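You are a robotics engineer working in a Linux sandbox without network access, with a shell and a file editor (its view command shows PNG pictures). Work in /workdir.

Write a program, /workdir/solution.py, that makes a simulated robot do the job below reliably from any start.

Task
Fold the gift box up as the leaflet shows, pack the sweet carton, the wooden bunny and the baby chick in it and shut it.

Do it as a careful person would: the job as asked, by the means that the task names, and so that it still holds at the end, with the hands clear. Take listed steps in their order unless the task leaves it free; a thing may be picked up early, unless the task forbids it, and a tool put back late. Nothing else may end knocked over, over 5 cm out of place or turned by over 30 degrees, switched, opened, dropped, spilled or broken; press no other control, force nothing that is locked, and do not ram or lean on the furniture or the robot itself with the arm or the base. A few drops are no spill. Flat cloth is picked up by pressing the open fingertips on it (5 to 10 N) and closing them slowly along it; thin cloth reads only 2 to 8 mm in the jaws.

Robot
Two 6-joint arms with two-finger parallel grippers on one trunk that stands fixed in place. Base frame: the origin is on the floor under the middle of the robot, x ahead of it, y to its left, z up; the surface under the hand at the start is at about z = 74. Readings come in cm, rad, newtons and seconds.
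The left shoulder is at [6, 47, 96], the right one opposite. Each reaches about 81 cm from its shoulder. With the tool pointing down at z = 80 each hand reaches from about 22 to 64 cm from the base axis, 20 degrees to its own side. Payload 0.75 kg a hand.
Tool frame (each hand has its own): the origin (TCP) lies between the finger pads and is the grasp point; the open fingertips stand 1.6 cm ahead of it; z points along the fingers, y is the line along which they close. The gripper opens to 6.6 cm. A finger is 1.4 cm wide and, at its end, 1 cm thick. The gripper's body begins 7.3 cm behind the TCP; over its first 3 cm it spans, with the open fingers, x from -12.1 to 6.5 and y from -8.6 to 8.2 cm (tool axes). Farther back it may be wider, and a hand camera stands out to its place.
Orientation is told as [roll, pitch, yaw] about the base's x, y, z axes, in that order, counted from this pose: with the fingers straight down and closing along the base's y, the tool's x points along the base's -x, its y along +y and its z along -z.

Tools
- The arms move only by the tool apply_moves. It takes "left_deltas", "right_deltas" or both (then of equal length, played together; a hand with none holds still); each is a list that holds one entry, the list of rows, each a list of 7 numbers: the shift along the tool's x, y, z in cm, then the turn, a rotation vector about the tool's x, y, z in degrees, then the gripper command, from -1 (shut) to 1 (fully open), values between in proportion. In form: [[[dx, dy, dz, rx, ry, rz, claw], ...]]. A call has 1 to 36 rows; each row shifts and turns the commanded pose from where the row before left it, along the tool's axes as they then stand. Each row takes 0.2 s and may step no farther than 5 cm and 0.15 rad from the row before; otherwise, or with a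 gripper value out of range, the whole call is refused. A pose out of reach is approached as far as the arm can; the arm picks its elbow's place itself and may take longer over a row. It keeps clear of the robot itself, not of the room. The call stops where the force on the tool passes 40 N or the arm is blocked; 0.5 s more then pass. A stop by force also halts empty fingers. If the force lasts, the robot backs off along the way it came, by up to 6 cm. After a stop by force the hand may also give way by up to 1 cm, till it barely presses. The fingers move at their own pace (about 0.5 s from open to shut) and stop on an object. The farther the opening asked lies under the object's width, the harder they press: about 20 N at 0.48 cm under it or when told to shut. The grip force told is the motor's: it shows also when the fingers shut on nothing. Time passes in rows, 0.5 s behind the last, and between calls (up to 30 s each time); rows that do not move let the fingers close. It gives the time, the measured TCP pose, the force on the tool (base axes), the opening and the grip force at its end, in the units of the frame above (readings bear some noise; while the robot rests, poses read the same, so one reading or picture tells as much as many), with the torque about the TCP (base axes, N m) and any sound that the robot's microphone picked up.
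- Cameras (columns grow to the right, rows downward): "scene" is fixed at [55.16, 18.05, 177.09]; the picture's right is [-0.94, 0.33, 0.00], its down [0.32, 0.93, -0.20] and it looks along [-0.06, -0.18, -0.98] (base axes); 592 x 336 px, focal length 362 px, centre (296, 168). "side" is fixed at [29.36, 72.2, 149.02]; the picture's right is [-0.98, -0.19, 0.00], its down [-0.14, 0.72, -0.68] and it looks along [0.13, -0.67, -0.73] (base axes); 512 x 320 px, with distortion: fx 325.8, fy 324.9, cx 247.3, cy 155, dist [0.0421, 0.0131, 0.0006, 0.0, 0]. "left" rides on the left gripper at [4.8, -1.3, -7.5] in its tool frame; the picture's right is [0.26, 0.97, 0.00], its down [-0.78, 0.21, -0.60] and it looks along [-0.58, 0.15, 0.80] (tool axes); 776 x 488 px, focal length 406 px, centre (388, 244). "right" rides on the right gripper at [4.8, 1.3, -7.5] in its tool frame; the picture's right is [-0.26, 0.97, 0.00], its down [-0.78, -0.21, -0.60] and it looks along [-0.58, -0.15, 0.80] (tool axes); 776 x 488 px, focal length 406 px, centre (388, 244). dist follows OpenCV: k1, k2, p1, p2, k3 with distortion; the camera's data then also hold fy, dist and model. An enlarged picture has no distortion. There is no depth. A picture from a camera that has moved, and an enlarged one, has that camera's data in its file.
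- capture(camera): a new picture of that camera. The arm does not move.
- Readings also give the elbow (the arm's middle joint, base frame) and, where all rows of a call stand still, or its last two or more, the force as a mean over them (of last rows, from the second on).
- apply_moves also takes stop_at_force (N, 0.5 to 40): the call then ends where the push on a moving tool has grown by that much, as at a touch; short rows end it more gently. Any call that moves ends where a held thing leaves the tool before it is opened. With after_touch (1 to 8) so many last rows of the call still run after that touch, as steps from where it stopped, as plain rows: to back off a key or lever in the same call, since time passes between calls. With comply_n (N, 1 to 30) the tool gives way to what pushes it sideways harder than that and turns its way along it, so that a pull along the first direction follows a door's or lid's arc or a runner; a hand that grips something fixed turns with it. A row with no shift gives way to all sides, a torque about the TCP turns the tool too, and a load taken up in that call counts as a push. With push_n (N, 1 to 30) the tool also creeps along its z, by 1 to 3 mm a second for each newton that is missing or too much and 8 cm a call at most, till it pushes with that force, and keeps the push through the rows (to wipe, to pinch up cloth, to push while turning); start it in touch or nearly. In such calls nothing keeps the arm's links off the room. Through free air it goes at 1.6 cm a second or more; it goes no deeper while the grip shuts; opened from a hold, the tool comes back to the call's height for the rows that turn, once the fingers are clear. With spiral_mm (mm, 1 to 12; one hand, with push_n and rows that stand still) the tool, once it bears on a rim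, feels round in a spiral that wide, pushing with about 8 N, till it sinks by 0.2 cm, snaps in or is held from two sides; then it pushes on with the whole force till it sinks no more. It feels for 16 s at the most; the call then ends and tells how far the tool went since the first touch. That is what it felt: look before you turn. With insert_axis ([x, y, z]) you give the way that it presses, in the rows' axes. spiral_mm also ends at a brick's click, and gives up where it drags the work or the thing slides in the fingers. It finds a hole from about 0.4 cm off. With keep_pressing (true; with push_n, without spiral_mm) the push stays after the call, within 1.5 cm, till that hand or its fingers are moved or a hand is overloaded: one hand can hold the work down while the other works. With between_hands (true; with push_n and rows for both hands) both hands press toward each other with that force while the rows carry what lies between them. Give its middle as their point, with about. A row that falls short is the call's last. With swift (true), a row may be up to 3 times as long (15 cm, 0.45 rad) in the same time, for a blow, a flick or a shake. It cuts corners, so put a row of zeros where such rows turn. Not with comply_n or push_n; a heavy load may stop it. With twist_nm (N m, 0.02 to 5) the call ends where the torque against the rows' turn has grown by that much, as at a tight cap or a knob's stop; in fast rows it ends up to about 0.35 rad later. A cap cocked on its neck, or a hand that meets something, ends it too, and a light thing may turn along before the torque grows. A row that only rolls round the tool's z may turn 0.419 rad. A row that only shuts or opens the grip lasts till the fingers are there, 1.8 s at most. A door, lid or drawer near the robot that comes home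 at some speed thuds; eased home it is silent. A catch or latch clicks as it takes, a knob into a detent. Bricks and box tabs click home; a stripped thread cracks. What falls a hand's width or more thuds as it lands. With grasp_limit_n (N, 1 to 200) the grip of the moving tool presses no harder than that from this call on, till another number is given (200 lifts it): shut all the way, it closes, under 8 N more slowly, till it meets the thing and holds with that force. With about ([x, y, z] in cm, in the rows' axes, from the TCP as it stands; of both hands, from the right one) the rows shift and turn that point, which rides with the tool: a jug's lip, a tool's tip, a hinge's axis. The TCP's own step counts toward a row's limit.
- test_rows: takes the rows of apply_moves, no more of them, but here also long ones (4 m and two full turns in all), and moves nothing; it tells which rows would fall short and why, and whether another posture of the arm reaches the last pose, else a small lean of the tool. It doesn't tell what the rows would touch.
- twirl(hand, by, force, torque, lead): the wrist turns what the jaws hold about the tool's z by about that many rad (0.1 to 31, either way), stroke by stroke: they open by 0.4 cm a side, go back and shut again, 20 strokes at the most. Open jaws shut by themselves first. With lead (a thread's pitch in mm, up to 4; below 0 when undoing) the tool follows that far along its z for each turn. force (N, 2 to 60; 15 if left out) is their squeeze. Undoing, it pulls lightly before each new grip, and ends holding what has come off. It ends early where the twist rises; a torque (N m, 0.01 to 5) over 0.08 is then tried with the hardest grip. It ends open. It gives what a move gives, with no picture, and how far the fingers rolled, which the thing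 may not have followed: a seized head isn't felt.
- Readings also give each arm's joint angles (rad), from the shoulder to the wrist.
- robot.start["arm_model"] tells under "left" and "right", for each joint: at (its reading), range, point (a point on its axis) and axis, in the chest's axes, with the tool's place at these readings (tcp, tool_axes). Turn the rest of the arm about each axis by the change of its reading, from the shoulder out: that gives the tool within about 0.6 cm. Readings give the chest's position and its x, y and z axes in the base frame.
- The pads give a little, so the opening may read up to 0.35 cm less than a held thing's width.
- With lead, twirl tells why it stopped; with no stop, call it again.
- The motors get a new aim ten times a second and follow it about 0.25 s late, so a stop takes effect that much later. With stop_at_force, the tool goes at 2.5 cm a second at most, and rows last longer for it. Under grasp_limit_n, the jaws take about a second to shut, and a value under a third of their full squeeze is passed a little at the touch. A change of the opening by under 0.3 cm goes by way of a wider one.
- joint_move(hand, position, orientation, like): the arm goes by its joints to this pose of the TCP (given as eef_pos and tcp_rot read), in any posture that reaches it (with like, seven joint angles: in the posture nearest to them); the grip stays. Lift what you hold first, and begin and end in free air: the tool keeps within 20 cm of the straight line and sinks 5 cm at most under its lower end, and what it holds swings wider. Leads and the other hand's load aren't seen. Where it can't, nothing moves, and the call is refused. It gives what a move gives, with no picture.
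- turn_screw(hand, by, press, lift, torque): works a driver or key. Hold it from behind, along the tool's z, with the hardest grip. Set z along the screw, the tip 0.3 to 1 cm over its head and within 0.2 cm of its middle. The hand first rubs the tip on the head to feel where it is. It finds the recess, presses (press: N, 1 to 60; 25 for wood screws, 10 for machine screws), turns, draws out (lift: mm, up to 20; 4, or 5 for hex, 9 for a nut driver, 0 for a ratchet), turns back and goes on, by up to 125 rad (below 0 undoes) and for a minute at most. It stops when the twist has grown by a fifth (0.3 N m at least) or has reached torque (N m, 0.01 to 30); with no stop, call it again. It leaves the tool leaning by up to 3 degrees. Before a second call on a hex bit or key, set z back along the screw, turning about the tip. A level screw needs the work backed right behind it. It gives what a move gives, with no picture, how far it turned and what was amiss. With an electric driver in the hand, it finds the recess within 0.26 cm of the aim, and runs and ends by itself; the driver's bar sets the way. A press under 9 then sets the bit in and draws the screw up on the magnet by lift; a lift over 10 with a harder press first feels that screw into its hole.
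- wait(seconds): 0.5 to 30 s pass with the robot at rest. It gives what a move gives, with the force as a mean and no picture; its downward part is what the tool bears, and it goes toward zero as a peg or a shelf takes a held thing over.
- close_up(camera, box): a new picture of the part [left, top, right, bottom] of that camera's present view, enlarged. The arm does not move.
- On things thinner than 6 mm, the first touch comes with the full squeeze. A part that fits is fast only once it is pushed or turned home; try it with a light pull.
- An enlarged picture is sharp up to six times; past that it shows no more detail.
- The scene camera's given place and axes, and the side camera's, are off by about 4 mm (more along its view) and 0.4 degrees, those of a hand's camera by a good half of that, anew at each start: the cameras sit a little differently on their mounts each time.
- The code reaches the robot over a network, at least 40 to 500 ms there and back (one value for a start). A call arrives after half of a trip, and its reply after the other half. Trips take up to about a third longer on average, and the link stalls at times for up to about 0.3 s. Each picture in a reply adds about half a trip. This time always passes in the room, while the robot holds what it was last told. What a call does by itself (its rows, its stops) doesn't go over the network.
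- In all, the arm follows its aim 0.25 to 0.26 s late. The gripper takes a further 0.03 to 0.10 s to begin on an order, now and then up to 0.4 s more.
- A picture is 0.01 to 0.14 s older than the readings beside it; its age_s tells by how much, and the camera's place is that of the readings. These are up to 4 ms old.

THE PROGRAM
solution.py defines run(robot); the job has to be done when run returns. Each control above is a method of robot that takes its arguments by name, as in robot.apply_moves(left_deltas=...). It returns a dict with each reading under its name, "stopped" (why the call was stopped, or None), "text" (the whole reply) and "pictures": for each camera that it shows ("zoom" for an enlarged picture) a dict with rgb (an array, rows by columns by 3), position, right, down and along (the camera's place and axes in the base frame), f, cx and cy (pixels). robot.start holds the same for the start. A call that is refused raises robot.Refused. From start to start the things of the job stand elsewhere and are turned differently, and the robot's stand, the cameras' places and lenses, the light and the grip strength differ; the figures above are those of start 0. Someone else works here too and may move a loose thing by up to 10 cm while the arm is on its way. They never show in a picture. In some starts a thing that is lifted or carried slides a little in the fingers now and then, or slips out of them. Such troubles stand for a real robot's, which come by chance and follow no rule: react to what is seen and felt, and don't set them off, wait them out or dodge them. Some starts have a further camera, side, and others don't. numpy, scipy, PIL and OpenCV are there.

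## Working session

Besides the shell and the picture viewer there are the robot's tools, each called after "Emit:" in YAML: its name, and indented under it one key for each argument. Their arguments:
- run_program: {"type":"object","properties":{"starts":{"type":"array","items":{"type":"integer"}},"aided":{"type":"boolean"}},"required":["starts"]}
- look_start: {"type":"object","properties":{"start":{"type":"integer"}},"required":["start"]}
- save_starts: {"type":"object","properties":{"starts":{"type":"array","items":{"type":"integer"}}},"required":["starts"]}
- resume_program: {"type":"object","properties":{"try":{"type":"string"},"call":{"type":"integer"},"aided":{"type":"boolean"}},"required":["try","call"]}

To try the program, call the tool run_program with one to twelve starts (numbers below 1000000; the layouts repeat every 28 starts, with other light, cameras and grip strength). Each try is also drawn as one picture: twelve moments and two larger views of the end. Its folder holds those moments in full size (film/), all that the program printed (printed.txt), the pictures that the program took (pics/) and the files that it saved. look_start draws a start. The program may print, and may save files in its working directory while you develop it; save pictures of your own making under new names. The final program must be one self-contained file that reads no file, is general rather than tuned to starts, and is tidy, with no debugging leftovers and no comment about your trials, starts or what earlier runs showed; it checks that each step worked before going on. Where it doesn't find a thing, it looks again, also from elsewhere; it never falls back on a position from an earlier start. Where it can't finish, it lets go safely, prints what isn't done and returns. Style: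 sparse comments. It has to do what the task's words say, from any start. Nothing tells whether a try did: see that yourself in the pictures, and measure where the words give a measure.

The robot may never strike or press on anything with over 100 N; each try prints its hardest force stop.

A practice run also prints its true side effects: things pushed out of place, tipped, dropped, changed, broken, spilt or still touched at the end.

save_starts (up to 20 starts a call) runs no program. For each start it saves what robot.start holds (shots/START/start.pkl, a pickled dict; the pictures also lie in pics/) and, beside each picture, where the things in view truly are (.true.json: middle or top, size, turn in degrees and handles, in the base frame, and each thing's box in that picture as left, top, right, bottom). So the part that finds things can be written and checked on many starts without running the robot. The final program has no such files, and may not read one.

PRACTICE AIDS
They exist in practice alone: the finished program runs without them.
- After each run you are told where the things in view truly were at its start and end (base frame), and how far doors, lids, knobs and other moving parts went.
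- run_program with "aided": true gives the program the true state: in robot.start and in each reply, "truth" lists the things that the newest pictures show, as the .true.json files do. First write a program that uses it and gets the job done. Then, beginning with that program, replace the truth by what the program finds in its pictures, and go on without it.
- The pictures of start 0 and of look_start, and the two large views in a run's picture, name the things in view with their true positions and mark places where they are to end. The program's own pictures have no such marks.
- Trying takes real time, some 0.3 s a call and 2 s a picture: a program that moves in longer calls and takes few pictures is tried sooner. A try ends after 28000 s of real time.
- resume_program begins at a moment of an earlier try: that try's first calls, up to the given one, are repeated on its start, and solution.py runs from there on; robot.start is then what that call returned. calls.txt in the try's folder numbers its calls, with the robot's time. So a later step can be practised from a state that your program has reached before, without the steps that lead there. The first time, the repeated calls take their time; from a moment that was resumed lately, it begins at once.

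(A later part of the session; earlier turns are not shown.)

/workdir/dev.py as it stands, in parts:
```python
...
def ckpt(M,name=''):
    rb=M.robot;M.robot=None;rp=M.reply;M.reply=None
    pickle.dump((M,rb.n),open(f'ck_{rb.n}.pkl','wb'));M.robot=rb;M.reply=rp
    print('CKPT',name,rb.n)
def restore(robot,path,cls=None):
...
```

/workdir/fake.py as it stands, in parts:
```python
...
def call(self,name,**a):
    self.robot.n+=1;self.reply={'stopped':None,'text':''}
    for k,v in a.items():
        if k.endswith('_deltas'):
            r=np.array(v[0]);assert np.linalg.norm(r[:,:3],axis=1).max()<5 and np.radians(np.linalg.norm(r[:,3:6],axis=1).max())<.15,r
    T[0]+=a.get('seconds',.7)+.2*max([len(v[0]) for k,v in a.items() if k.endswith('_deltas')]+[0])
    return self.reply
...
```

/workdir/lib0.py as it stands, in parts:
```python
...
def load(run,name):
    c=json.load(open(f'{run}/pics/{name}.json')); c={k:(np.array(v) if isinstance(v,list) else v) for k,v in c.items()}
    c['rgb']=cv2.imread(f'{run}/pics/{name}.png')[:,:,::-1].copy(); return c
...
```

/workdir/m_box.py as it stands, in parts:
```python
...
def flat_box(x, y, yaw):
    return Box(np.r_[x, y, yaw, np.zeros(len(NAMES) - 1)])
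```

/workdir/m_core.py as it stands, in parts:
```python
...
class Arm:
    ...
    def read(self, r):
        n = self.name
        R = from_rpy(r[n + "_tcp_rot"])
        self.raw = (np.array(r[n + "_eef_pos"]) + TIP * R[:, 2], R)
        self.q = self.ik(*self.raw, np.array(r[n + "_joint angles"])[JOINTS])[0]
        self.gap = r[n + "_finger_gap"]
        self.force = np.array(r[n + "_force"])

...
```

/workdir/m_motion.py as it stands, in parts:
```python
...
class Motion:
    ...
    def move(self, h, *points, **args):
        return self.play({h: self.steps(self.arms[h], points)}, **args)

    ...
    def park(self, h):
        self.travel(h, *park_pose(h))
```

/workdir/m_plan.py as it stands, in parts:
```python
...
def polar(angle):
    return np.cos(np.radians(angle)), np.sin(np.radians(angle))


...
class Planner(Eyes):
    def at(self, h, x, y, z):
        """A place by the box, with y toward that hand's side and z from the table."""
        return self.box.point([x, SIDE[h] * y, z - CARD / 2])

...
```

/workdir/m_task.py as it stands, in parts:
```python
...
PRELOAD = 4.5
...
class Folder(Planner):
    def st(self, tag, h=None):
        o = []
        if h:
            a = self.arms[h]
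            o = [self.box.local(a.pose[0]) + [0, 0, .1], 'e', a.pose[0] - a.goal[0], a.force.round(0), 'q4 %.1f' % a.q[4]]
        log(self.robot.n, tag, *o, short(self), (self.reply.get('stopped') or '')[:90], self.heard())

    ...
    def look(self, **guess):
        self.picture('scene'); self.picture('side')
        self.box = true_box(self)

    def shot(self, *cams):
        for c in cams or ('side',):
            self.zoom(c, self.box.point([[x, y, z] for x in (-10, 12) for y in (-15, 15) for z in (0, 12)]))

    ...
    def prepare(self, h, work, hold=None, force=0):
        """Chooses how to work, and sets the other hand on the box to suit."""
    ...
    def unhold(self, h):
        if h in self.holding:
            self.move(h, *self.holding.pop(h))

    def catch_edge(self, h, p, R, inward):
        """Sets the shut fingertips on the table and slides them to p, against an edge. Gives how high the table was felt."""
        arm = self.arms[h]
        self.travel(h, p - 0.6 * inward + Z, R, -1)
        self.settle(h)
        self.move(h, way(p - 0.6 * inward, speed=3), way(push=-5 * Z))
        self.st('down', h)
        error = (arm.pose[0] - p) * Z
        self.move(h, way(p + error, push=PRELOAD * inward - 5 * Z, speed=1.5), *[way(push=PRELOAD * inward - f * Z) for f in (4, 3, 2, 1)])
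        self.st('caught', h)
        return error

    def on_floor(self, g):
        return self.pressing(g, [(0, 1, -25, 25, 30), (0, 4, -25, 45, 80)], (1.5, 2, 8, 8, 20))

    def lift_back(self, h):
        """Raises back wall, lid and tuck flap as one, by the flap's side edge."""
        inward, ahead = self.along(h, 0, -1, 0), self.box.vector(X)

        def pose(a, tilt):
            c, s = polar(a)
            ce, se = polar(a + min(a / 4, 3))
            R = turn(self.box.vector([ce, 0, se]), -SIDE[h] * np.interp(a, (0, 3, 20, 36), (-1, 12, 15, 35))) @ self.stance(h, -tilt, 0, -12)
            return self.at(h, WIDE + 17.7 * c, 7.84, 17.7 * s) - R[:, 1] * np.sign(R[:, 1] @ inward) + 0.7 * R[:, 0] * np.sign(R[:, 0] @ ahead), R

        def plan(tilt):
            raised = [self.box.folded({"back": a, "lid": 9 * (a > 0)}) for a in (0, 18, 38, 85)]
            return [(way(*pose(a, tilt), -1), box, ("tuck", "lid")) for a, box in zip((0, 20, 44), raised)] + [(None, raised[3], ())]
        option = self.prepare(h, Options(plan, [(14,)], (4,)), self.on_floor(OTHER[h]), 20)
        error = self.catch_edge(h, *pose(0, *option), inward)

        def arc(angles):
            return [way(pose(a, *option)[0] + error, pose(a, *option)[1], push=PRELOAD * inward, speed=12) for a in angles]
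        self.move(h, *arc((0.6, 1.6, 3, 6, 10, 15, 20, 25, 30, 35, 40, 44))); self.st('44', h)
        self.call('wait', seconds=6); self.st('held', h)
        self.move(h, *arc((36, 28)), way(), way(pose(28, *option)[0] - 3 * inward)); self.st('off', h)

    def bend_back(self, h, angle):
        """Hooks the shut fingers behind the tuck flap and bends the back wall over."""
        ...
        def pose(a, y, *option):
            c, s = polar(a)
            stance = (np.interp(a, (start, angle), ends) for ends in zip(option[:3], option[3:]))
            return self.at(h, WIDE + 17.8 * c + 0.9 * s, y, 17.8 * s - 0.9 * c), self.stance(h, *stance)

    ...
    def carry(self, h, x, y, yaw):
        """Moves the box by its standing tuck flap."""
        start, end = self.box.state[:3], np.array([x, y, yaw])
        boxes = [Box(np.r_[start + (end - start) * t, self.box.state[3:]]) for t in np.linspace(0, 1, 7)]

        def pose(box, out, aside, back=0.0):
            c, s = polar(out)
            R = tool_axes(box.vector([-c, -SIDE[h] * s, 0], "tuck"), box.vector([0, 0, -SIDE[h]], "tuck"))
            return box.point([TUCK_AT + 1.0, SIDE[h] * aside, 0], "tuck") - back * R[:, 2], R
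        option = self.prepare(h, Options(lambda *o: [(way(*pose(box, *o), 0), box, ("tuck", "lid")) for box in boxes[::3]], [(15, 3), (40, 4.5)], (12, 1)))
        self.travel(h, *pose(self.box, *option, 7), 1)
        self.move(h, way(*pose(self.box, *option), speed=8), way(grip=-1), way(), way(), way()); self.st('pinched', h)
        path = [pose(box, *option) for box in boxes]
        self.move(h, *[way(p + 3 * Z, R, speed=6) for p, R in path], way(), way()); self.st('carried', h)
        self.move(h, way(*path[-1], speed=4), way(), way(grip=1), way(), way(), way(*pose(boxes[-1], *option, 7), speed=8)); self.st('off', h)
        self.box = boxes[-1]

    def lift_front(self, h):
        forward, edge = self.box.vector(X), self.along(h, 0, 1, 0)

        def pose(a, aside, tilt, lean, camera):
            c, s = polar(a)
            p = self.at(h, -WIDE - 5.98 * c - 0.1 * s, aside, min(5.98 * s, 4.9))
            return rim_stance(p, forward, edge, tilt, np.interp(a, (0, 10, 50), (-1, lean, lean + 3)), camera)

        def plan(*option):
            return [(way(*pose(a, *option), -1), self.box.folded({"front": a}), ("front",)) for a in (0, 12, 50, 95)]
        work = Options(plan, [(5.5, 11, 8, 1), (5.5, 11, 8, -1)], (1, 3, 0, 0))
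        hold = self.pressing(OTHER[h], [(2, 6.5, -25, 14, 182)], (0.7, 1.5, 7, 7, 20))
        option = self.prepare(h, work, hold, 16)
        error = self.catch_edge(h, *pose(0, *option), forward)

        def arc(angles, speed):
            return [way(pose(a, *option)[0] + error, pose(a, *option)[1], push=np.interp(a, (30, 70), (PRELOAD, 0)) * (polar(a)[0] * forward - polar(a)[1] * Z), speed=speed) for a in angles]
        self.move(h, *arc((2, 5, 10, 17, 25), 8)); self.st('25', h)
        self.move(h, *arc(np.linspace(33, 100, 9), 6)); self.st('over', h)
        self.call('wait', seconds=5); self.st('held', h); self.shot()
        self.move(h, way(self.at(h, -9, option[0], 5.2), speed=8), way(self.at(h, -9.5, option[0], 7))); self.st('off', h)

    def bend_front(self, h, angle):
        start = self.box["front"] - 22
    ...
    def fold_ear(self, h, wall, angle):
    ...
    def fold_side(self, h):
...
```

Emit:
resume_program:
  try: "007_start5"
  call: 28
  aided: true

```text
start 5: the program ran to its end; ended at 191 s after 58 calls; force stops 0; side effects: none; picture: runs/033_start5/film.png
truly, at the start (base frame, cm): gift box middle [34.9, 8.1, 74.1], turned -87.0 degrees; sweet carton middle [54.2, -16.2, 75.5], turned -12.0 degrees; gift box inside top [35.3, 8.1, 74.2], turned -87.0 degrees; wooden bunny middle [52.9, -24.3, 75.3], turned -102.0 degrees; baby chick middle [50.8, -32.0, 76.1], turned -12.0 degrees; gift box right inner wall middle [35.8, -10.4, 74.1], turned to 0.0 degrees (shut 90.0, open 0.0); gift box right wall top middle [35.6, -7.2, 74.1], turned to 0.0 degrees (shut 90.0, open 0.0); gift box right outer wall middle [35.5, -4.0, 74.1], turned to -0.0 degrees (shut 90.0, open 0.0); gift tray middle [52.5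, -24.0, 74.5], turned -12.0 degrees; gift box right back ear middle [43.6, -2.7, 74.1], turned to 0.0 degrees (shut 90.0, open 0.0); gift box right front ear middle [27.2, -3.5, 74.1], turned to -0.0 degrees (shut 90.0, open 0.0); gift box front wall middle [26.6, 7.7, 74.1], turned to 0.0 degrees (shut 90.0, open 0.0); gift box right lid wing middle [52.1, -1.6, 74.1], turned to 0.0 degrees (shut 90.0, open 0.0); gift box left front ear middle [26.2, 18.9, 74.1], turned to -0.0 degrees (shut 90.0, open 0.0); gift box left outer wall middle [34.3, 20.2, 74.1], turned to -0.0 degrees (shut 90.0, open 0.0); gift box back wall middle [43.2, 8.5, 74.1], turned to -0.0 degrees (shut 90.0, open 0.0)
truly, at the end (base frame, cm): gift box middle [40.5, 9.8, 74.1], turned -91.0 degrees; sweet carton middle [54.2, -16.2, 75.5], turned -12.0 degrees; gift box inside top [40.9, 9.8, 74.2], turned -91.0 degrees; wooden bunny middle [52.9, -24.3, 75.3], turned -102.0 degrees; baby chick middle [50.8, -32.0, 76.1], turned -12.0 degrees; gift box right outer wall middle [40.3, -2.3, 74.1], turned to 0.0 degrees (shut 90.0, open 0.0); gift box right back ear middle [46.1, -1.5, 76.9], turned to -1.2 degrees (shut 90.0, open 0.0); gift box back wall middle [46.4, 9.6, 77.1], turned to 80.7 degrees (shut 90.0, open 0.0); gift box right wall top middle [40.2, -5.6, 74.1], turned to -0.4 degrees (shut 90.0, open 0.0); gift box left front ear middle [32.6, 21.1, 74.1], turned to 0.0 degrees (shut 90.0, open 0.0); gift box front wall middle [32.2, 10.0, 74.1], turned to 0.0 degrees (shut 90.0, open 0.0); gift box right front ear middle [32.1, -1.2, 74.2], turned to 1.2 degrees (shut 90.0, open 0.0); gift box right lid wing middle [47.5, -0.9, 85.3], turned to 0.0 degrees (shut 90.0, open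 0.0); gift box right inner wall middle [40.1, -8.7, 74.1], turned to 0.3 degrees (shut 90.0, open 0.0); gift box lid middle [47.7, 9.6, 85.2], turned to 0.4 degrees (shut 90.0, open 0.0); gift box left outer wall middle [40.8, 21.9, 74.1], turned to 0.0 degrees (shut 90.0, open 0.0)
truly, parts that move: gift box right inner wall turns from 90 (shut) to 0 (open) degrees: 0 at the start, 0 to 0.6 on the way, 0.3 at the end; gift box right wall top turns from 90 (shut) to 0 (open) degrees: 0 at the start, -0.5 to 0 on the way, -0.4 at the end; gift box right outer wall turns from 90 (shut) to 0 (open) degrees: -0 at the start, -0 to 0.4 on the way, 0 at the end; gift box right back ear turns from 90 (shut) to 0 (open) degrees: 0 at the start, -5.2 to 0.1 on the way, -1.2 at the end; gift box right front ear turns from 90 (shut) to 0 (open) degrees: -0 at the start, -0 to 1.3 on the way, 1.2 at the end; gift box front wall turns from 90 (shut) to 0 (open) degrees: 0 at the start, 0 to 0.3 on the way, 0 at the end; gift box right lid wing turns from 90 (shut) to 0 (open) degrees: 0 at the start, 0 to 0 on the way, 0 at the end; gift box left front ear turns from 90 (shut) to 0 (open) degrees: -0 at the start, -0 to -0 on the way, 0 at the end
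CKPT  53
CKPT  70
CKPT  86
Traceback (most recent call last):
  File "/workdir/dev.py", line 44, in run
    try: f(robot,H)
         ~^^^^^^^^^
  File "solution.py", line 17, in run
    assert M.box['front']>30
           ^^^^^^^^^^^^^^^^^
AssertionError

CKPT end 86
```

```bash
cd /workdir && ./lg 200
```

```text
/workdir/runs/033_start5
   chose left [ 17.5   0.9   0.6 -33.   19.2  48.6] room 1.1 score -0.1
33 hold [ 0.91 -0.42  0.88] e [0.04 0.22 0.05] [ 5.  4. 17.] q4 0.5 F0 B0 L-0 T? l:e0,0 s0,-0,0 w? r:e0,0 s0,-0,? w? [34.9, 8.1, 74.1] 3 t0  
39 down [23.62  9.61  0.36] e [0.12 0.05 0.2 ] [-4.  4.  7.] q4 0.8 F0 B0 L-0 T-0 l:e0,0 s0,-0,0 w-0 r:e0,0 s0,-0,? w? [34.9, 8.1, 74.1] 3 t0  
40 caught [23.14  8.48  0.36] e [-0.33 -0.5   0.  ] [-4.  7.  1.] q4 0.9 F0 B0 L0 T0 l:e0,0 s0,-0,0 w0 r:e0,0 s0,-0,? w? [34.9, 8.1, 74.1] 3 t0  
41 44 [18.4   8.   12.29] e [-0.53 -0.66  0.07] [ 5. -1. -3.] q4 0.7 F0 B38 L11 T-0 l:e0,0 s0,-0,0 w0 r:e0,0 s0,-0,? w? [34.9, 8.0, 74.1] 2 t0  
42 held [18.32  8.   12.39] e [-0.62 -0.67  0.17] [ 4.  0. -1.] q4 0.7 F0 B38 L11 T-0 l:e0,0 s0,-0,0 w0 r:e0,0 s0,-0,? w? [34.8, 8.0, 74.1] 2 t0  
43 off [21.6  11.8   8.11] e [-0.06 -0.02  0.06] [ 5. -2. -2.] q4 0.6 F0 B11 L11 T1 l:e0,0 s0,-0,0 w0 r:e0,0 s0,-0,? w? [34.9, 8.0, 74.1] 2 t0  
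   chose left [-4.7 47.9 85.3 -1.5 48.  90. ] room 0.8 score -0.2
47 over [ 5.36  5.64 17.96] e [0.33 0.65 0.14] [ 4. -0. -2.] q4 0.8 F0 B88 L8 T-1 l:e0,0 s0,-0,0 w0 r:e0,0 s0,-0,? w0 [34.9, 8.0, 74.1] 1 t0  
48 held [ 5.28  5.62 17.98] e [0.26 0.63 0.16] [ 4.  1. -1.] q4 0.8 F0 B89 L8 T-0 l:e0,0 s0,-0,0 w0 r:e0,0 s0,-0,? w0 [34.9, 8.0, 74.1] 1 t0  
50 off [19.82 11.2  10.43] e [ 0.02  0.21 -0.03] [ 5. -1. -2.] q4 1.0 F0 B43 L1 T1 l:e0,0 s0,-0,0 w0 r:e0,0 s0,-0,? w0 [34.9, 8.0, 74.1] 1 t0  
   chose left [ 0.  40.   0.   0.  25.   0.   0.  18.5  0.  35.  90. ] room 1.8 score 0.0
55 hold [  0.13 -18.52   0.66] e [ 0.13 -0.02  0.06] [-2. -1. 16.] q4 0.5 F0 B43 L1 T1 l:e0,0 s0,-0,0 w0 r:e0,0 s-0,-0,0 w0 [34.8, 8.0, 74.1] 1 t0  
57 over [-9.49  5.1   9.62] e [0.45 0.11 0.47] [ 1. -1.  1.] q4 0.4 F0 B43 L13 T1 l:e0,0 s0,-0,0 w0 r:e1,-1 s-0,-0,1 w0 [34.8, 8.0, 74.1] 1 t0  
58 held [-9.64  5.12  9.5 ] e [0.3  0.13 0.35] [1. 1. 2.] q4 0.4 F0 B43 L12 T1 l:e0,0 s0,-0,0 w0 r:e1,-5 s-0,-0,1 w0 [34.8, 8.0, 74.1] 2 t0  
60 off [11.34 11.19 17.03] e [0.09 0.2  0.2 ] [ 4. -1. -1.] q4 1.0 F0 B82 L1 T1 l:e0,-1 s0,-0,0 w0 r:e1,-1 s-0,-0,1 w0 [34.8, 8.0, 74.1] 2 t0  
   chose left [40.   4.5] room 3.1 score 0.0
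66 pinched [ 7.48  4.47 17.45] e [-0.03 -0.03  0.01] [-1.  2. -0.] q4 0.9 F0 B83 L1 T1 l:e0,-1 s0,0,0 w0 r:e1,-1 s0,-0,0 w0 [34.9, 7.9, 74.1] 2 t0  
67 carried [12.9   6.14 20.28] e [-0.03  0.09 -0.16] [-4.  0. -1.] q4 1.1 F0 B75 L0 T0 l:e0,-1 s0,0,0 w0 r:e1,-1 s0,-0,0 w0 [40.5, 10.1, 76.0] 0 t9  
68 off [13.66 10.67 22.58] e [ 0.06  0.15 -0.21] [-1. -0. -2.] q4 1.2 F0 B82 L0 T0 l:e0,-1 s0,0,0 w0 r:e1,-1 s0,-0,0 w0 [40.5, 10.0, 74.1] 0 t0  
   chose left [  5.5  11.    8.   -1.    2.    6.5 -25.   14.  182. ] room 0.9 score -0.1
73 hold [ 2.09 -6.29  0.69] e [ 0.09  0.21 -0.03] [ 2.  5. 15.] q4 0.7 F0 B82 L0 T0 l:e0,-1 s0,0,0 w0 r:e1,-1 s0,-0,0 w0 [40.5, 10.0, 74.1] 0 t0  
77 down [-13.2    5.02   0.13] e [-0.15 -0.02  0.02] [-1.  1. 10.] q4 0.5 F0 B82 L0 T0 l:e0,-1 s0,0,0 w0 r:e1,-1 s0,-0,0 w0 [40.5, 9.9, 74.1] 0 t0  
78 caught [-12.01   5.18   0.16] e [0.44 0.15 0.03] [-3.  2.  1.] q4 0.5 F0 B81 L0 T0 l:e0,-1 s0,0,0 w0 r:e1,-1 s0,-0,0 w0 [40.5, 10.0, 74.1] -1 t0  
79 25 [-11.18   5.12   2.75] e [0.76 0.08 0.29] [ 0. -1. -2.] q4 0.4 F0 B81 L0 T0 l:e0,-1 s0,0,0 w0 r:e1,-1 s0,-0,0 w0 [40.6, 9.9, 74.1] -1 t0  
80 over [-5.51  5.02  4.73] e [ 0.02 -0.02 -0.07] [-2.  2.  1.] q4 0.5 F0 B81 L0 T0 l:e0,-1 s0,0,0 w0 r:e1,-1 s0,-0,0 w0 [40.6, 9.9, 74.1] -1 t0  
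81 held [-5.43  4.99  4.76] e [ 0.1  -0.05 -0.04] [-2.  2.  1.] q4 0.5 F0 B81 L0 T0 l:e0,-1 s0,0,0 w0 r:e1,-1 s0,-0,0 w0 [40.6, 9.9, 74.1] -1 t0  
83 off [-9.36  5.52  7.1 ] e [0.14 0.02 0.1 ] [ 2. -2. -2.] q4 0.5 F0 B81 L0 T0 l:e0,-1 s0,0,0 w0 r:e1,-1 s0,-0,0 w0 [40.6, 9.9, 74.1] -1 t0  
11:32:24
```

```bash
cd /workdir && python - <<'E'
s=open('m_task.py').read()
s=s.replace("[(15, 3), (40, 4.5)], (12, 1)","[(75, 6), (40, 4.5), (15, 3)], (12, 0.5)")
s=s.replace("[(5.5, 11, 8, 1), (5.5, 11, 8, -1)], (1, 3, 0, 0)","[(3.5, 11, 11, 1), (3.5, 11, 11, -1)], (0.4, 3, 0, 0)")
s=s.replace('''[(2, 6.5, -25, 14, 182)], (0.7, 1.5, 7, 7, 20))
        option = self.prepare(h, work, hold, 16)''','''[(2, 3, -5, 38, c) for c in (0, 60, 120, 180)], (0.7, 0.5, 7, 7, 20))
        option = self.prepare(h, work, hold, 20)''')
s=s.replace("    def lift_front(self, h):","    def lift_front(self, h, test=False):")
s=s.replace("""self.st('25', h)
""","""self.st('25', h)
        if test:
            R = pose(0, *option)[1]
            self.move(h, way(self.at(h, -13.5, 3.5, 3)), way(self.at(h, -13.5, 3.5, 5)), way(self.at(h, -10.3, 3.5, 5), R), way(self.at(h, -10.3, 3.5, 0.3), push=-3 * Z)); self.call('wait', seconds=6); self.move(h, way(self.at(h, -11, 3.5, 3)))
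            return
""")
open('m_task.py','w').write(s)
E
cat > solution.py <<'E'
import sys; sys.path.insert(0,'/workdir')
from m_task import *
@wrap
def run(robot,H):
    M=H['M']=restore(robot,'033_start5/ck_53.pkl',Folder)
    M.look()
    assert M.box['back']>35
    M.park('right');M.carry('left',41,10,0);M.look();ckpt(M)
    for i in range(4):
        M.lift_front('left',True);M.look()
    M.lift_front('left');M.look(front=50);M.unhold('right');ckpt(M)
    assert M.box['front']>30
    M.bend_back('left',155);M.look(back=86)
    M.bend_front('left',147);M.look(front=88);M.unhold('right');ckpt(M)
    assert M.box['front']>70
    M.fold_ear('left','back',148);M.look(left_back_ear=88)
    M.fold_ear('left','front',152);M.look(left_front_ear=90);M.unhold('right');M.park('right');ckpt(M)
    M.fold_ear('right','back',148);M.look(right_back_ear=88)
    M.fold_ear('right','front',152);M.look(right_front_ear=90)
    M.unhold('left');M.park('left');M.park('right');M.look();ckpt(M);M.shot('side','scene')
    M.fold_side('right');M.look();M.unhold('left');M.park('left');M.park('right');M.look();M.shot('side','scene')
E
time python fake.py | grep -v "^[0-9]" | cut -c1-220|head -20
```

```text
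   chose left [94.3  6.9] room -0.2 score -2.8
        | L1| L1
CKPT  58
   chose left [  3.5  11.2  11.   -1.    1.7   3.2 -13.3  36.9 183.4] room 0.8 score -0.3
       H |0.8env||
   chose left [ 3.5 11.3 11.  -1. ] room 0.8 score -0.2
        |0.8env||
   chose left [ 3.5 11.3 11.  -1. ] room 0.8 score -0.2
        |0.8env||
   chose left [ 3.5 11.3 11.  -1. ] room 0.8 score -0.2
        |0.8env||
   chose left [ 3.5 11.3 11.  -1. ] room 0.8 score -0.2
        |0.8env||
CKPT  97
   chose left [-4.8 40.   0.  10.1 25.   0.   0.  18.9  0.  35.  90. ] room 0.9 score -0.2
       H  L1|||||
   chose left [  2.1 -28.2   9.4  86.7] room 0.7 score -0.3
        0.7front||||
CKPT  108
   chose left [  3.  45.  82. -24.  59.  70.   4.  30.  90.] room 0.9 score -0.1
real	0m11.763s
user	0m11.108s
sys	0m0.551s
```

```bash
cd /workdir && python - <<'E'
s=open('m_task.py').read()
s=s.replace("[(75, 6), (40, 4.5), (15, 3)], (12, 0.5)","[(30, 4), (55, 5)], (12, 0.5)")
s=s.replace("[(2, 3, -5, 38, c) for c in (0, 60, 120, 180)]","[(2, 3, -22, 30, 182)]")
open('m_task.py','w').write(s)
s=open('solution.py').read()
s=s.replace("    M.park('right');M.carry(","    M.bend_back('left',138);M.look(back=80);M.unhold('right');M.park('right');M.carry(")
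open('solution.py','w').write(s)
E
time python fake.py | grep -v "^[0-9]" | cut -c1-220|head -8
```

```text
   chose left [ 0.  40.   0.   0.  25.   0.   0.  18.5  0.  35.  90. ] room 1.8 score 0.0
   chose left [55.  5.] room 2.7 score 0.0
CKPT  65
   chose left [  3.7  12.2  11.   -1.    1.6   3.7 -19.5  29.9 189.6] room 0.8 score -0.3
       H |0.8env||
   chose left [ 3.6 12.4 11.  -1. ] room 0.8 score -0.2
        |0.8env||
   chose left [ 3.6 12.4 11.  -1. ] room 0.8 score -0.2
real	0m13.576s
user	0m13.462s
sys	0m0.349s
```

Emit:
resume_program:
  try: "033_start5"
  call: 53
  aided: true

```text
start 5: the program ran to its end; ended at 110 s after 2 calls; force stops 1, the hardest at 40 N; side effects: none; picture: runs/034_start5/film.png
truly, at the start (base frame, cm): gift box middle [34.9, 8.1, 74.1], turned -87.0 degrees; sweet carton middle [54.2, -16.2, 75.5], turned -12.0 degrees; gift box inside top [35.3, 8.1, 74.2], turned -87.0 degrees; wooden bunny middle [52.9, -24.3, 75.3], turned -102.0 degrees; baby chick middle [50.8, -32.0, 76.1], turned -12.0 degrees; gift box right inner wall middle [35.8, -10.4, 74.1], turned to 0.0 degrees (shut 90.0, open 0.0); gift box right wall top middle [35.6, -7.2, 74.1], turned to 0.0 degrees (shut 90.0, open 0.0); gift box right outer wall middle [35.5, -4.0, 74.1], turned to -0.0 degrees (shut 90.0, open 0.0); gift tray middle [52.5, -24.0, 74.5], turned -12.0 degrees; gift box right back ear middle [43.6, -2.7, 74.1], turned to 0.0 degrees (shut 90.0, open 0.0); gift box right front ear middle [27.2, -3.5, 74.1], turned to -0.0 degrees (shut 90.0, open 0.0); gift box front wall middle [26.6, 7.7, 74.1], turned to 0.0 degrees (shut 90.0, open 0.0); gift box right lid wing middle [52.1, -1.6, 74.1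], turned to 0.0 degrees (shut 90.0, open 0.0); gift box left front ear middle [26.2, 18.9, 74.1], turned to -0.0 degrees (shut 90.0, open 0.0); gift box left outer wall middle [34.3, 20.2, 74.1], turned to -0.0 degrees (shut 90.0, open 0.0); gift box back wall middle [43.2, 8.5, 74.1], turned to -0.0 degrees (shut 90.0, open 0.0)
truly, at the end (base frame, cm): gift box middle [35.0, 8.1, 75.2], turned -88.0 degrees; sweet carton middle [54.2, -16.2, 75.5], turned -12.0 degrees; gift box inside top [35.5, 8.1, 75.2], turned -88.0 degrees; wooden bunny middle [52.9, -24.3, 75.3], turned -102.0 degrees; baby chick middle [50.8, -32.0, 76.1], turned -12.0 degrees; gift box front wall middle [26.9, 7.9, 76.9], turned to 0.4 degrees (shut 90.0, open 0.0); gift box back wall middle [43.3, 8.3, 74.2], turned to 12.9 degrees (shut 90.0, open 0.0); gift box left outer wall middle [34.7, 20.2, 75.2], turned to 0.2 degrees (shut 90.0, open 0.0); gift box right outer wall middle [35.4, -4.0, 75.2], turned to 0.2 degrees (shut 90.0, open 0.0); gift box left front ear middle [26.7, 19.1, 76.9], turned to 0.2 degrees (shut 90.0, open 0.0); gift box left back ear middle [42.8, 19.5, 74.2], turned to 0.0 degrees (shut 90.0, open 0.0); gift box left lid wing middle [51.3, 19.1, 74.2], turned to 0.0 degrees (shut 90.0, open 0.0); gift box right front ear middle [27.3, -3.3, 76.9], turned to 0.1 degrees (shut 90.0, open 0.0); gift box right back ear middle [43.4, -2.8, 74.1], turned to 0.0 degrees (shut 90.0, open 0.0); gift box left wall top middle [34.6, 23.4, 75.2], turned to -0.0 degrees (shut 90.0, open 0.0); gift box right wall top middle [35.5, -7.2, 75.2], turned to -0.0 degrees (shut 90.0, open 0.0)
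truly, parts that move: gift box right inner wall turns from 90 (shut) to 0 (open) degrees: 0 at the start, 0 to 0 on the way, 0 at the end; gift box right wall top turns from 90 (shut) to 0 (open) degrees: 0 at the start, 0 to 0 on the way, -0 at the end; gift box right outer wall turns from 90 (shut) to 0 (open) degrees: -0 at the start, -0 to 0.2 on the way, 0.2 at the end; gift box right back ear turns from 90 (shut) to 0 (open) degrees: 0 at the start, 0 to 0 on the way, 0 at the end; gift box right front ear turns from 90 (shut) to 0 (open) degrees: -0 at the start, -0 to 0.1 on the way, 0.1 at the end; gift box front wall turns from 90 (shut) to 0 (open) degrees: 0 at the start, 0 to 0.4 on the way, 0.4 at the end; gift box right lid wing turns from 90 (shut) to 0 (open) degrees: 0 at the start, 0 to 0 on the way, 0 at the end; gift box left front ear turns from 90 (shut) to 0 (open) degrees: -0 at the start, -0 to 0.2 on the way, 0.2 at the end
Traceback (most recent call last):
  File "/workdir/dev.py", line 44, in run
    try: f(robot,H)
         ~^^^^^^^^^
  File "solution.py", line 7, in run
    assert M.box['back']>35
           ^^^^^^^^^^^^^^^^
AssertionError

CKPT end 55
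```

```bash
cd /workdir && ./lg 200
```

```text
/workdir/runs/034_start5
11:36:08cat: /workdir/runs/034_start5/log.txt: No such file or directory
```

```bash
cd /workdir && paste <(cut -c1-30 runs/033_start5/calls.txt) <(cut -c1-60 runs/034_start5/calls.txt) | sed -n '29,54p' | awk '{print $1,$2,$6,$8,$9,$10}' | tr '\n' ';'; python - <<'E'
import pickle
L=pickle.load(open('runs/033_start5/calls.pkl','rb'))
for n,k,a,r in L:
    if 31<=n<=53 and 'right_force' in r: print(n,r['right_force'],r['left_force'],end=' ; ')
E
```

```text
29 61.7 61.7 capture  ;30 61.9 61.9 capture  ;31 63.2 63.2 apply_moves  ;32 68.2 68.1 apply_moves  ;33 69.6 69.4 apply_moves  ;34 70.8 70.6 apply_moves  ;35 74.6 74.4 apply_moves  ;36 75.4 75.4 apply_moves  ;37 76.2 76.2 apply_moves  ;38 77.2 77.0 apply_moves  ;39 78.4 78.2 apply_moves  ;40 80.3 80.2 apply_moves  ;41 84.2 84.0 apply_moves  ;42 90.8 90.5 wait  ;43 92.8 91.4 apply_moves  ;44 92.8 91.5 capture  ;45 93.0 91.6 capture  ;46 97.5 96.2 apply_moves  ;47 101.7 100.2 apply_moves  ;48 107.3 105.7 wait  ;49 107.4 105.8 close_up  ;50 110.2 108.6 apply_moves  ;51 110.3 108.7 capture  ;52 110.4 108.8 capture  ;53 111.5 109.9 apply_moves  ;54 115.8 110.0 capture  ;31 [1.9, 0.1, -0.7] [0.7, -0.3, -0.6] ; 32 [-1.7, -4.6, 1.3] [0.1, 0.4, -0.2] ; 33 [5.1, 4.1, 16.8] [1.1, 0.2, -0.4] ; 34 [2.6, 4.5, 18.7] [0.4, -0.4, -0.1] ; 35 [3.2, 3.2, 20.3] [-5.0, 4.3, 0.9] ; 36 [2.3, 2.1, 19.3] [5.4, -3.4, -2.2] ; 37 [1.9, 2.9, 19.8] [0.3, -0.6, -2.2] ; 38 [1.6, 3.1, 19.8] [2.3, -1.3, -2.3] ; 39 [3.0, 4.0, 20.2] [-4.0, 3.9, 6.9] ; 40 [1.7, 0.7, 21.0] [-4.3, 6.9, 1.0] ; 41 [1.0, 1.6, 21.2] [4.8, -0.7, -2.6] ; 42 [1.5, 1.4, 21.3] [4.0, 0.0, -1.4] ; 43 [1.7, 0.7, 21.7] [5.1, -1.8, -2.3] ; 46 [1.7, 1.4, 20.6] [-4.1, 1.4, 2.8] ; 47 [1.2, -0.1, 21.5] [4.0, -0.2, -1.6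] ; 48 [1.0, -0.2, 21.8] [4.4, 1.0, -1.2] ; 50 [0.9, 0.0, 21.7] [4.7, -1.4, -2.1] ; 53 [1.4, 4.3, -3.2] [5.0, -1.9, -1.9] ; 
```

```bash
cd /workdir && python - <<'E'
s=open('m_task.py').read()
s=s.replace("self.on_floor(OTHER[h]), 20)","self.on_floor(OTHER[h]), 18)").replace("work, hold, 20)","work, hold, 18)")
open('m_task.py','w').write(s)
E
cat > solution.py <<'E'
import sys; sys.path.insert(0,'/workdir')
from m_task import *
@wrap
def run(robot,H):
    M=H['M']=restore(robot,'007_start5/ck_28.pkl',Folder)
    M.look()
    for _ in range(3):
        M.box=flat_box(*M.box.state[:3])
        M.lift_back('left');M.look(back=15)
        if M.box['back']>9: break
    M.bend_back('left',88);M.look(back=45);M.unhold('right');ckpt(M)
    assert M.box['back']>35
    M.bend_back('left',138);M.look(back=80);M.unhold('right');M.park('right');M.carry('left',41,10,0);M.look();ckpt(M)
    for i in range(4):
        M.lift_front('left',True);M.look()
    M.lift_front('left');M.look(front=50);M.unhold('right');ckpt(M)
    assert M.box['front']>30
    M.bend_back('left',155);M.look(back=86)
    M.bend_front('left',147);M.look(front=88);M.unhold('right');ckpt(M)
    assert M.box['front']>70
    M.fold_ear('left','back',148);M.look(left_back_ear=88)
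    M.fold_ear('left','front',152);M.look(left_front_ear=90);M.unhold('right');M.park('right');ckpt(M)
    M.fold_ear('right','back',148);M.look(right_back_ear=88)
    M.fold_ear('right','front',152);M.look(right_front_ear=90)
    M.unhold('left');M.park('left');M.park('right');M.look();ckpt(M);M.shot('side','scene')
    M.fold_side('right');M.look();M.unhold('left');M.park('left');M.park('right');M.look();M.shot('side','scene')
E
```

```text
(no output)
```

Emit:
resume_program:
  try: "007_start5"
  call: 28
  aided: true

```text
start 5: the program ran to its end; ended at 266 s after 99 calls; force stops 0; side effects: none; picture: runs/035_start5/film.png
truly, at the start (base frame, cm): gift box middle [34.9, 8.1, 74.1], turned -87.0 degrees; sweet carton middle [54.2, -16.2, 75.5], turned -12.0 degrees; gift box inside top [35.3, 8.1, 74.2], turned -87.0 degrees; wooden bunny middle [52.9, -24.3, 75.3], turned -102.0 degrees; baby chick middle [50.8, -32.0, 76.1], turned -12.0 degrees; gift box right inner wall middle [35.8, -10.4, 74.1], turned to 0.0 degrees (shut 90.0, open 0.0); gift box right wall top middle [35.6, -7.2, 74.1], turned to 0.0 degrees (shut 90.0, open 0.0); gift box right outer wall middle [35.5, -4.0, 74.1], turned to -0.0 degrees (shut 90.0, open 0.0); gift tray middle [52.5, -24.0, 74.5], turned -12.0 degrees; gift box right back ear middle [43.6, -2.7, 74.1], turned to 0.0 degrees (shut 90.0, open 0.0); gift box right front ear middle [27.2, -3.5, 74.1], turned to -0.0 degrees (shut 90.0, open 0.0); gift box front wall middle [26.6, 7.7, 74.1], turned to 0.0 degrees (shut 90.0, open 0.0); gift box right lid wing middle [52.1, -1.6, 74.1], turned to 0.0 degrees (shut 90.0, open 0.0); gift box left front ear middle [26.2, 18.9,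 74.1], turned to -0.0 degrees (shut 90.0, open 0.0); gift box left outer wall middle [34.3, 20.2, 74.1], turned to -0.0 degrees (shut 90.0, open 0.0); gift box back wall middle [43.2, 8.5, 74.1], turned to -0.0 degrees (shut 90.0, open 0.0)
truly, at the end (base frame, cm): gift box middle [41.7, 10.1, 74.1], turned -92.0 degrees; sweet carton middle [54.2, -16.2, 75.5], turned -12.0 degrees; gift box inside top [42.1, 10.0, 74.2], turned -92.0 degrees; wooden bunny middle [52.9, -24.3, 75.3], turned -102.0 degrees; baby chick middle [50.8, -32.0, 76.1], turned -12.0 degrees; gift box back wall middle [47.7, 9.8, 77.0], turned to 76.4 degrees (shut 90.0, open 0.0); gift box right outer wall middle [41.2, -2.0, 74.1], turned to 0.1 degrees (shut 90.0, open 0.0); gift box right back ear middle [47.2, -1.4, 76.9], turned to -0.6 degrees (shut 90.0, open 0.0); gift box front wall middle [33.4, 10.4, 74.5], turned to 8.2 degrees (shut 90.0, open 0.0); gift box left front ear middle [34.0, 21.6, 74.5], turned to 0.1 degrees (shut 90.0, open 0.0); gift box right front ear middle [33.1, -0.8, 74.5], turned to 1.1 degrees (shut 90.0, open 0.0); gift box lid middle [49.7, 9.7, 85.0], turned to 0.1 degrees (shut 90.0, open 0.0); gift box right lid wing middle [49.2, -0.8, 85.1], turned to 0.0 degrees (shut 90.0, open 0.0); gift box right inner wall middle [40.9, -8.4, 74.1], turned to 0.4 degrees (shut 90.0, open 0.0); gift box left outer wall middle [42.2, 22.1, 74.1], turned to 0.0 degrees (shut 90.0, open 0.0); gift box left back ear middle [48.2, 21.0, 76.9], turned to -0.6 degrees (shut 90.0, open 0.0)
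truly, parts that move: gift box right inner wall turns from 90 (shut) to 0 (open) degrees: 0 at the start, 0 to 0.6 on the way, 0.4 at the end; gift box right wall top turns from 90 (shut) to 0 (open) degrees: 0 at the start, -0.6 to 0 on the way, -0.5 at the end; gift box right outer wall turns from 90 (shut) to 0 (open) degrees: -0 at the start, -0.1 to 0.4 on the way, 0.1 at the end; gift box right back ear turns from 90 (shut) to 0 (open) degrees: 0 at the start, -0.7 to 0.1 on the way, -0.6 at the end; gift box right front ear turns from 90 (shut) to 0 (open) degrees: -0 at the start, -0 to 1.3 on the way, 1.1 at the end; gift box front wall turns from 90 (shut) to 0 (open) degrees: 0 at the start, 0 to 29.7 on the way, 8.2 at the end; gift box right lid wing turns from 90 (shut) to 0 (open) degrees: 0 at the start, 0 to 0 on the way, 0 at the end; gift box left front ear turns from 90 (shut) to 0 (open) degrees: -0 at the start, -0 to 0.1 on the way, 0.1 at the end
CKPT  53
CKPT  70
CKPT  127
Traceback (most recent call last):
  File "/workdir/dev.py", line 44, in run
    try: f(robot,H)
         ~^^^^^^^^^
  File "solution.py", line 17, in run
    assert M.box['front']>30
           ^^^^^^^^^^^^^^^^^
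AssertionError

CKPT end 127
```

```bash
cd /workdir && ./lg 190 | grep -v "down\|held"
```

```text
/workdir/runs/035_start5
   chose left [ 17.5   0.9   0.6 -33.   19.2  48.6] room 1.1 score -0.1
33 hold [ 0.93 -0.39  0.87] e [0.06 0.24 0.04] [ 4.  4. 17.] q4 0.5 F0 B0 L-0 T? l:e0,0 s0,-0,0 w? r:e0,0 s0,-0,? w? [34.9, 8.1, 74.1] 3 t0  
40 caught [23.19  8.41  0.37] e [-0.27 -0.58  0.01] [-3.  6.  1.] q4 0.9 F0 B0 L0 T0 l:e0,0 s0,-0,0 w0 r:e0,0 s0,-0,? w? [34.9, 8.1, 74.1] 2 t0  
41 44 [18.57  8.07 12.35] e [-0.37 -0.59  0.13] [ 5. -1. -4.] q4 0.7 F0 B37 L10 T-0 l:e0,0 s0,-0,0 w0 r:e0,0 s0,-0,? w? [34.8, 8.0, 74.1] 2 t0  
43 off [21.73 11.97  8.16] e [0.06 0.15 0.11] [ 5. -3. -2.] q4 0.6 F0 B11 L10 T1 l:e0,0 s0,-0,0 w0 r:e0,0 s0,-0,? w? [34.8, 8.0, 74.1] 2 t0  
   chose left [-4.7 47.9 85.3 -1.5 48.  90. ] room 0.8 score -0.1
47 over [ 5.49  5.64 17.88] e [0.46 0.66 0.06] [ 4. -0. -2.] q4 0.8 F0 B89 L8 T-1 l:e0,0 s0,-0,0 w0 r:e0,0 s0,-0,? w0 [34.8, 8.0, 74.1] 1 t0  
50 off [19.92 11.24 10.55] e [0.13 0.25 0.09] [ 5. -2. -2.] q4 1.0 F0 B44 L1 T1 l:e0,0 s0,-0,0 w0 r:e0,0 s0,-0,? w0 [34.8, 8.0, 74.1] 1 t0  
   chose left [ 0.  40.   0.   0.  25.   0.   0.  18.5  0.  35.  90. ] room 1.8 score 0.0
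55 hold [  0.06 -18.66   0.64] e [ 0.06 -0.15  0.03] [-4. -5. 20.] q4 0.5 F0 B43 L1 T1 l:e0,0 s0,-0,0 w0 r:e0,0 s-0,-0,0 w0 [34.8, 7.9, 74.1] 1 t0  
57 over [-8.16  4.88 11.72] e [ 0.36 -0.11  0.53] [ 1. -0.  2.] q4 0.5 F0 B43 L6 T1 l:e0,0 s0,-0,0 w0 r:e1,-0 s-0,-1,1 w0 [34.7, 7.9, 74.1] 2 t0  
60 off [12.9  11.17 16.6 ] e [0.27 0.18 0.33] [ 5. -2. -2.] q4 1.0 F0 B78 L1 T1 l:e0,-1 s0,-0,0 w0 r:e1,-1 s-0,-1,1 w0 [34.7, 7.9, 74.1] 2 t0  
   chose left [55.  5.] room 2.7 score 0.0
66 pinched [ 8.49  4.84 17.27] e [-0.12 -0.16  0.  ] [-2.  1.  1.] q4 1.0 F0 B79 L1 T0 l:e0,-1 s0,-0,-0 w0 r:e1,-1 s0,-0,0 w0 [34.7, 7.9, 74.1] 1 t0  
67 carried [15.07  6.56 19.97] e [-0.08 -0.01 -0.3 ] [-4.  1.  0.] q4 1.2 F0 B72 L-0 T-0 l:e0,-1 s0,-0,-0 w0 r:e1,-1 s0,-0,0 w0 [41.4, 10.2, 75.9] 0 t9  
68 off [15.94 12.37 21.02] e [-0.06  0.08 -0.21] [ 0. -0. -2.] q4 1.3 F0 B78 L0 T-0 l:e0,-1 s0,-0,-0 w0 r:e1,-1 s0,-0,0 w0 [41.5, 10.1, 74.1] 0 t0  
   chose left [  3.6  12.3  11.   -1.    2.    3.9 -18.8  30.  181.9] room 1.0 score -0.2
73 hold [ 1.57 -3.46  0.75] e [-0.43  0.46 -0.13] [ 3.  5. 16.] q4 0.4 F0 B78 L0 T-0 l:e0,-1 s0,-0,-0 w0 r:e1,-1 s0,-0,0 w0 [41.5, 10.1, 74.1] 0 t0  
78 caught [-12.19   3.38   0.16] e [0.26 0.19 0.02] [-6.  1.  3.] q4 0.5 F0 B78 L0 T-0 l:e0,-1 s0,-0,-0 w0 r:e1,-1 s0,-0,0 w0 [41.5, 10.1, 74.1] 0 t0  
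79 25 [-11.1    3.54   2.72] e [0.83 0.36 0.32] [ 0. -0. -2.] q4 0.3 F3 B77 L0 T-0 l:e0,-1 s0,-0,-0 w0 r:e1,-1 s0,-0,0 w0 [41.5, 10.1, 74.1] 0 t0  
   chose left [ 3.5 11.  11.   1. ] room 1.2 score -0.0
90 caught [-12.07   3.15   0.14] e [0.38 0.12 0.01] [-6.  1.  4.] q4 0.5 F3 B77 L0 T-0 l:e0,-1 s0,-0,-0 w0 r:e1,-1 s0,-0,0 w0 [41.5, 10.1, 74.1] -1 t0  
91 25 [-11.3    3.21   2.65] e [0.63 0.18 0.25] [-1. -1. -4.] q4 0.4 F30 B77 L0 T-0 l:e0,-1 s0,-0,-0 w0 r:e1,-1 s0,-0,0 w0 [41.5, 10.1, 74.1] -1 t0  
   chose left [ 3.5 11.  11.   1. ] room 1.2 score 0.0
100 caught [-12.02   3.35   0.14] e [ 0.44  0.31 -0.  ] [-5.  3.  2.] q4 0.5 F6 B77 L0 T-0 l:e0,-1 s0,-0,-0 w0 r:e1,-1 s0,-0,0 w0 [41.6, 10.1, 74.1] -1 t0  
101 25 [-11.29   3.43   2.59] e [0.64 0.38 0.19] [-1. -1. -3.] q4 0.4 F28 B77 L0 T-0 l:e0,-1 s0,-0,-0 w0 r:e1,-1 s0,-0,0 w0 [41.6, 10.1, 74.1] -1 t0  
   chose left [ 3.5 11.  11.   1. ] room 1.2 score -0.0
109 caught [-12.03   3.39   0.14] e [0.42 0.35 0.04] [-5.  3.  3.] q4 0.5 F6 B77 L0 T-0 l:e0,-1 s0,-0,-0 w0 r:e1,-1 s0,-0,0 w0 [41.6, 10.1, 74.1] -2 t0  
110 25 [-11.35   3.41   2.58] e [0.58 0.37 0.2 ] [-0. -1. -3.] q4 0.4 F28 B77 L0 T-0 l:e0,-1 s0,-0,-0 w0 r:e1,-1 s0,-0,0 w0 [41.7, 10.1, 74.1] -2 t0  
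   chose left [ 3.5 11.  11.   1. ] room 1.2 score -0.0
119 caught [-12.09   3.32   0.13] e [0.37 0.28 0.01] [-6.  5.  4.] q4 0.5 F6 B76 L0 T-0 l:e0,-1 s0,-0,-0 w0 r:e1,-1 s0,-0,0 w0 [41.7, 10.1, 74.1] -2 t0  
120 25 [-11.34   3.37   2.56] e [0.6  0.31 0.18] [-0. -2. -4.] q4 0.4 F29 B76 L0 T-0 l:e0,-1 s0,-0,-0 w0 r:e1,-1 s0,-0,0 w0 [41.7, 10.1, 74.1] -2 t0  
121 over [-5.74  3.25  4.64] e [-0.21  0.22 -0.08] [-2.  2.  1.] q4 0.5 F8 B76 L0 T-0 l:e0,-1 s0,-0,-0 w0 r:e1,-1 s0,-0,0 w0 [41.7, 10.1, 74.1] -2 t0  
124 off [-9.52  3.56  7.19] e [-0.02  0.06  0.19] [ 1. -3. -3.] q4 0.5 F8 B76 L0 T-0 l:e0,-1 s0,-0,-0 w0 r:e1,-1 s0,-0,0 w0 [41.7, 10.1, 74.1] -2 t0  
11:43:04
```

```bash
cd /workdir && python - <<'E'
s=open('m_task.py').read()
s=s.replace('''        self.move(h, way(p + error, push=PRELOAD * inward - 5 * Z, speed=1.5), *[way(push=PRELOAD * inward - f * Z) for f in (4, 3, 2, 1)])
''','''        self.move(h, way(p + error, push=PRELOAD * inward - 5 * Z, speed=1.5), way())
        self.st('met', h)
        error = error + np.clip((arm.pose[0] - p) @ inward, -0.4, 0.6) * inward
        self.move(h, *[way(p + error, push=PRELOAD * inward - f * Z) for f in (4, 3, 2, 1)])
''')
s=s.replace('''            p = self.at(h, -WIDE - 5.98 * c - 0.1 * s, aside, min(5.98 * s, 4.9))
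''','''            r = np.interp(a, (20, 45), (5.98, 4.8))
            p = self.at(h, -WIDE - r * c - 0.1 * s, aside, r * s)
''')
s=s.replace("push=np.interp(a, (30, 70), (PRELOAD, 0)) * (polar(a)[0] * forward - polar(a)[1] * Z)","push=np.interp(a, (40, 70), (PRELOAD, 0)) * forward")
s=s.replace("""        self.move(h, *arc((2, 5, 10, 17, 25), 8)); self.st('25', h)
""","""        self.move(h, *arc((2, 5, 10, 17, 25, 33, 42), 8)); self.st('42', h)
""").replace("np.linspace(33, 100, 9)","np.linspace(50, 100, 7)")
s=s.replace("self.move(h, way(self.at(h, -13.5, 3.5, 3)), way(self.at(h, -13.5, 3.5, 5)), way(self.at(h, -10.3, 3.5, 5), R), way(self.at(h, -10.3, 3.5, 0.3), push=-3 * Z)); self.call('wait', seconds=6)","self.move(h, way(self.at(h, -13.3, 3.5, 3)), way(self.at(h, -13.3, 3.5, 6)), way(self.at(h, -9.8, 3.5, 6), R), way(self.at(h, -10.3, 3.5, 0.3), push=-3 * Z)); self.call('wait', seconds=10)")
open('m_task.py','w').write(s)
E
cat > solution.py <<'E'
import sys; sys.path.insert(0,'/workdir')
from m_task import *
@wrap
def run(robot,H):
    M=H['M']=restore(robot,'007_start5/ck_28.pkl',Folder)
    M.look()
    for _ in range(3):
        M.box=flat_box(*M.box.state[:3])
        M.lift_back('left');M.look(back=15)
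        if M.box['back']>9: break
    M.bend_back('left',88);M.look(back=45);M.unhold('right');ckpt(M)
    assert M.box['back']>35
    M.bend_back('left',138);M.look(back=80);M.unhold('right');M.park('right');M.carry('left',40.5,10,0);M.look();ckpt(M)
    for i in range(2):
        M.lift_front('left',True);M.look()
    for i in range(3):
        M.lift_front('left');M.look(front=50)
        if M.box['front']>30: break
    M.unhold('right');ckpt(M)
    M.bend_back('left',155);M.look(back=86)
    M.bend_front('left',147);M.look(front=88);M.unhold('right');ckpt(M)
    assert M.box['front']>70
    M.fold_ear('left','back',148);M.look(left_back_ear=88)
    M.fold_ear('left','front',152);M.look(left_front_ear=90);M.unhold('right');M.park('right');ckpt(M)
    M.fold_ear('right','back',148);M.look(right_back_ear=88)
    M.fold_ear('right','front',152);M.look(right_front_ear=90)
    M.unhold('left');M.park('left');M.park('right');M.look();ckpt(M);M.shot('side','scene')
    M.fold_side('right');M.look();M.unhold('left');M.park('left');M.park('right');M.look();M.shot('side','scene')
E
python fake.py | tail -3
```

```text
140 r 30 clr 5.0 q4 1.21..1.62 dq 0.10 [-0.1 -0.4  2.1  0.   1.4 -0.4] [-10.5 -58.   25.9]
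CKPT end 140
time [375.7999999999999]
```

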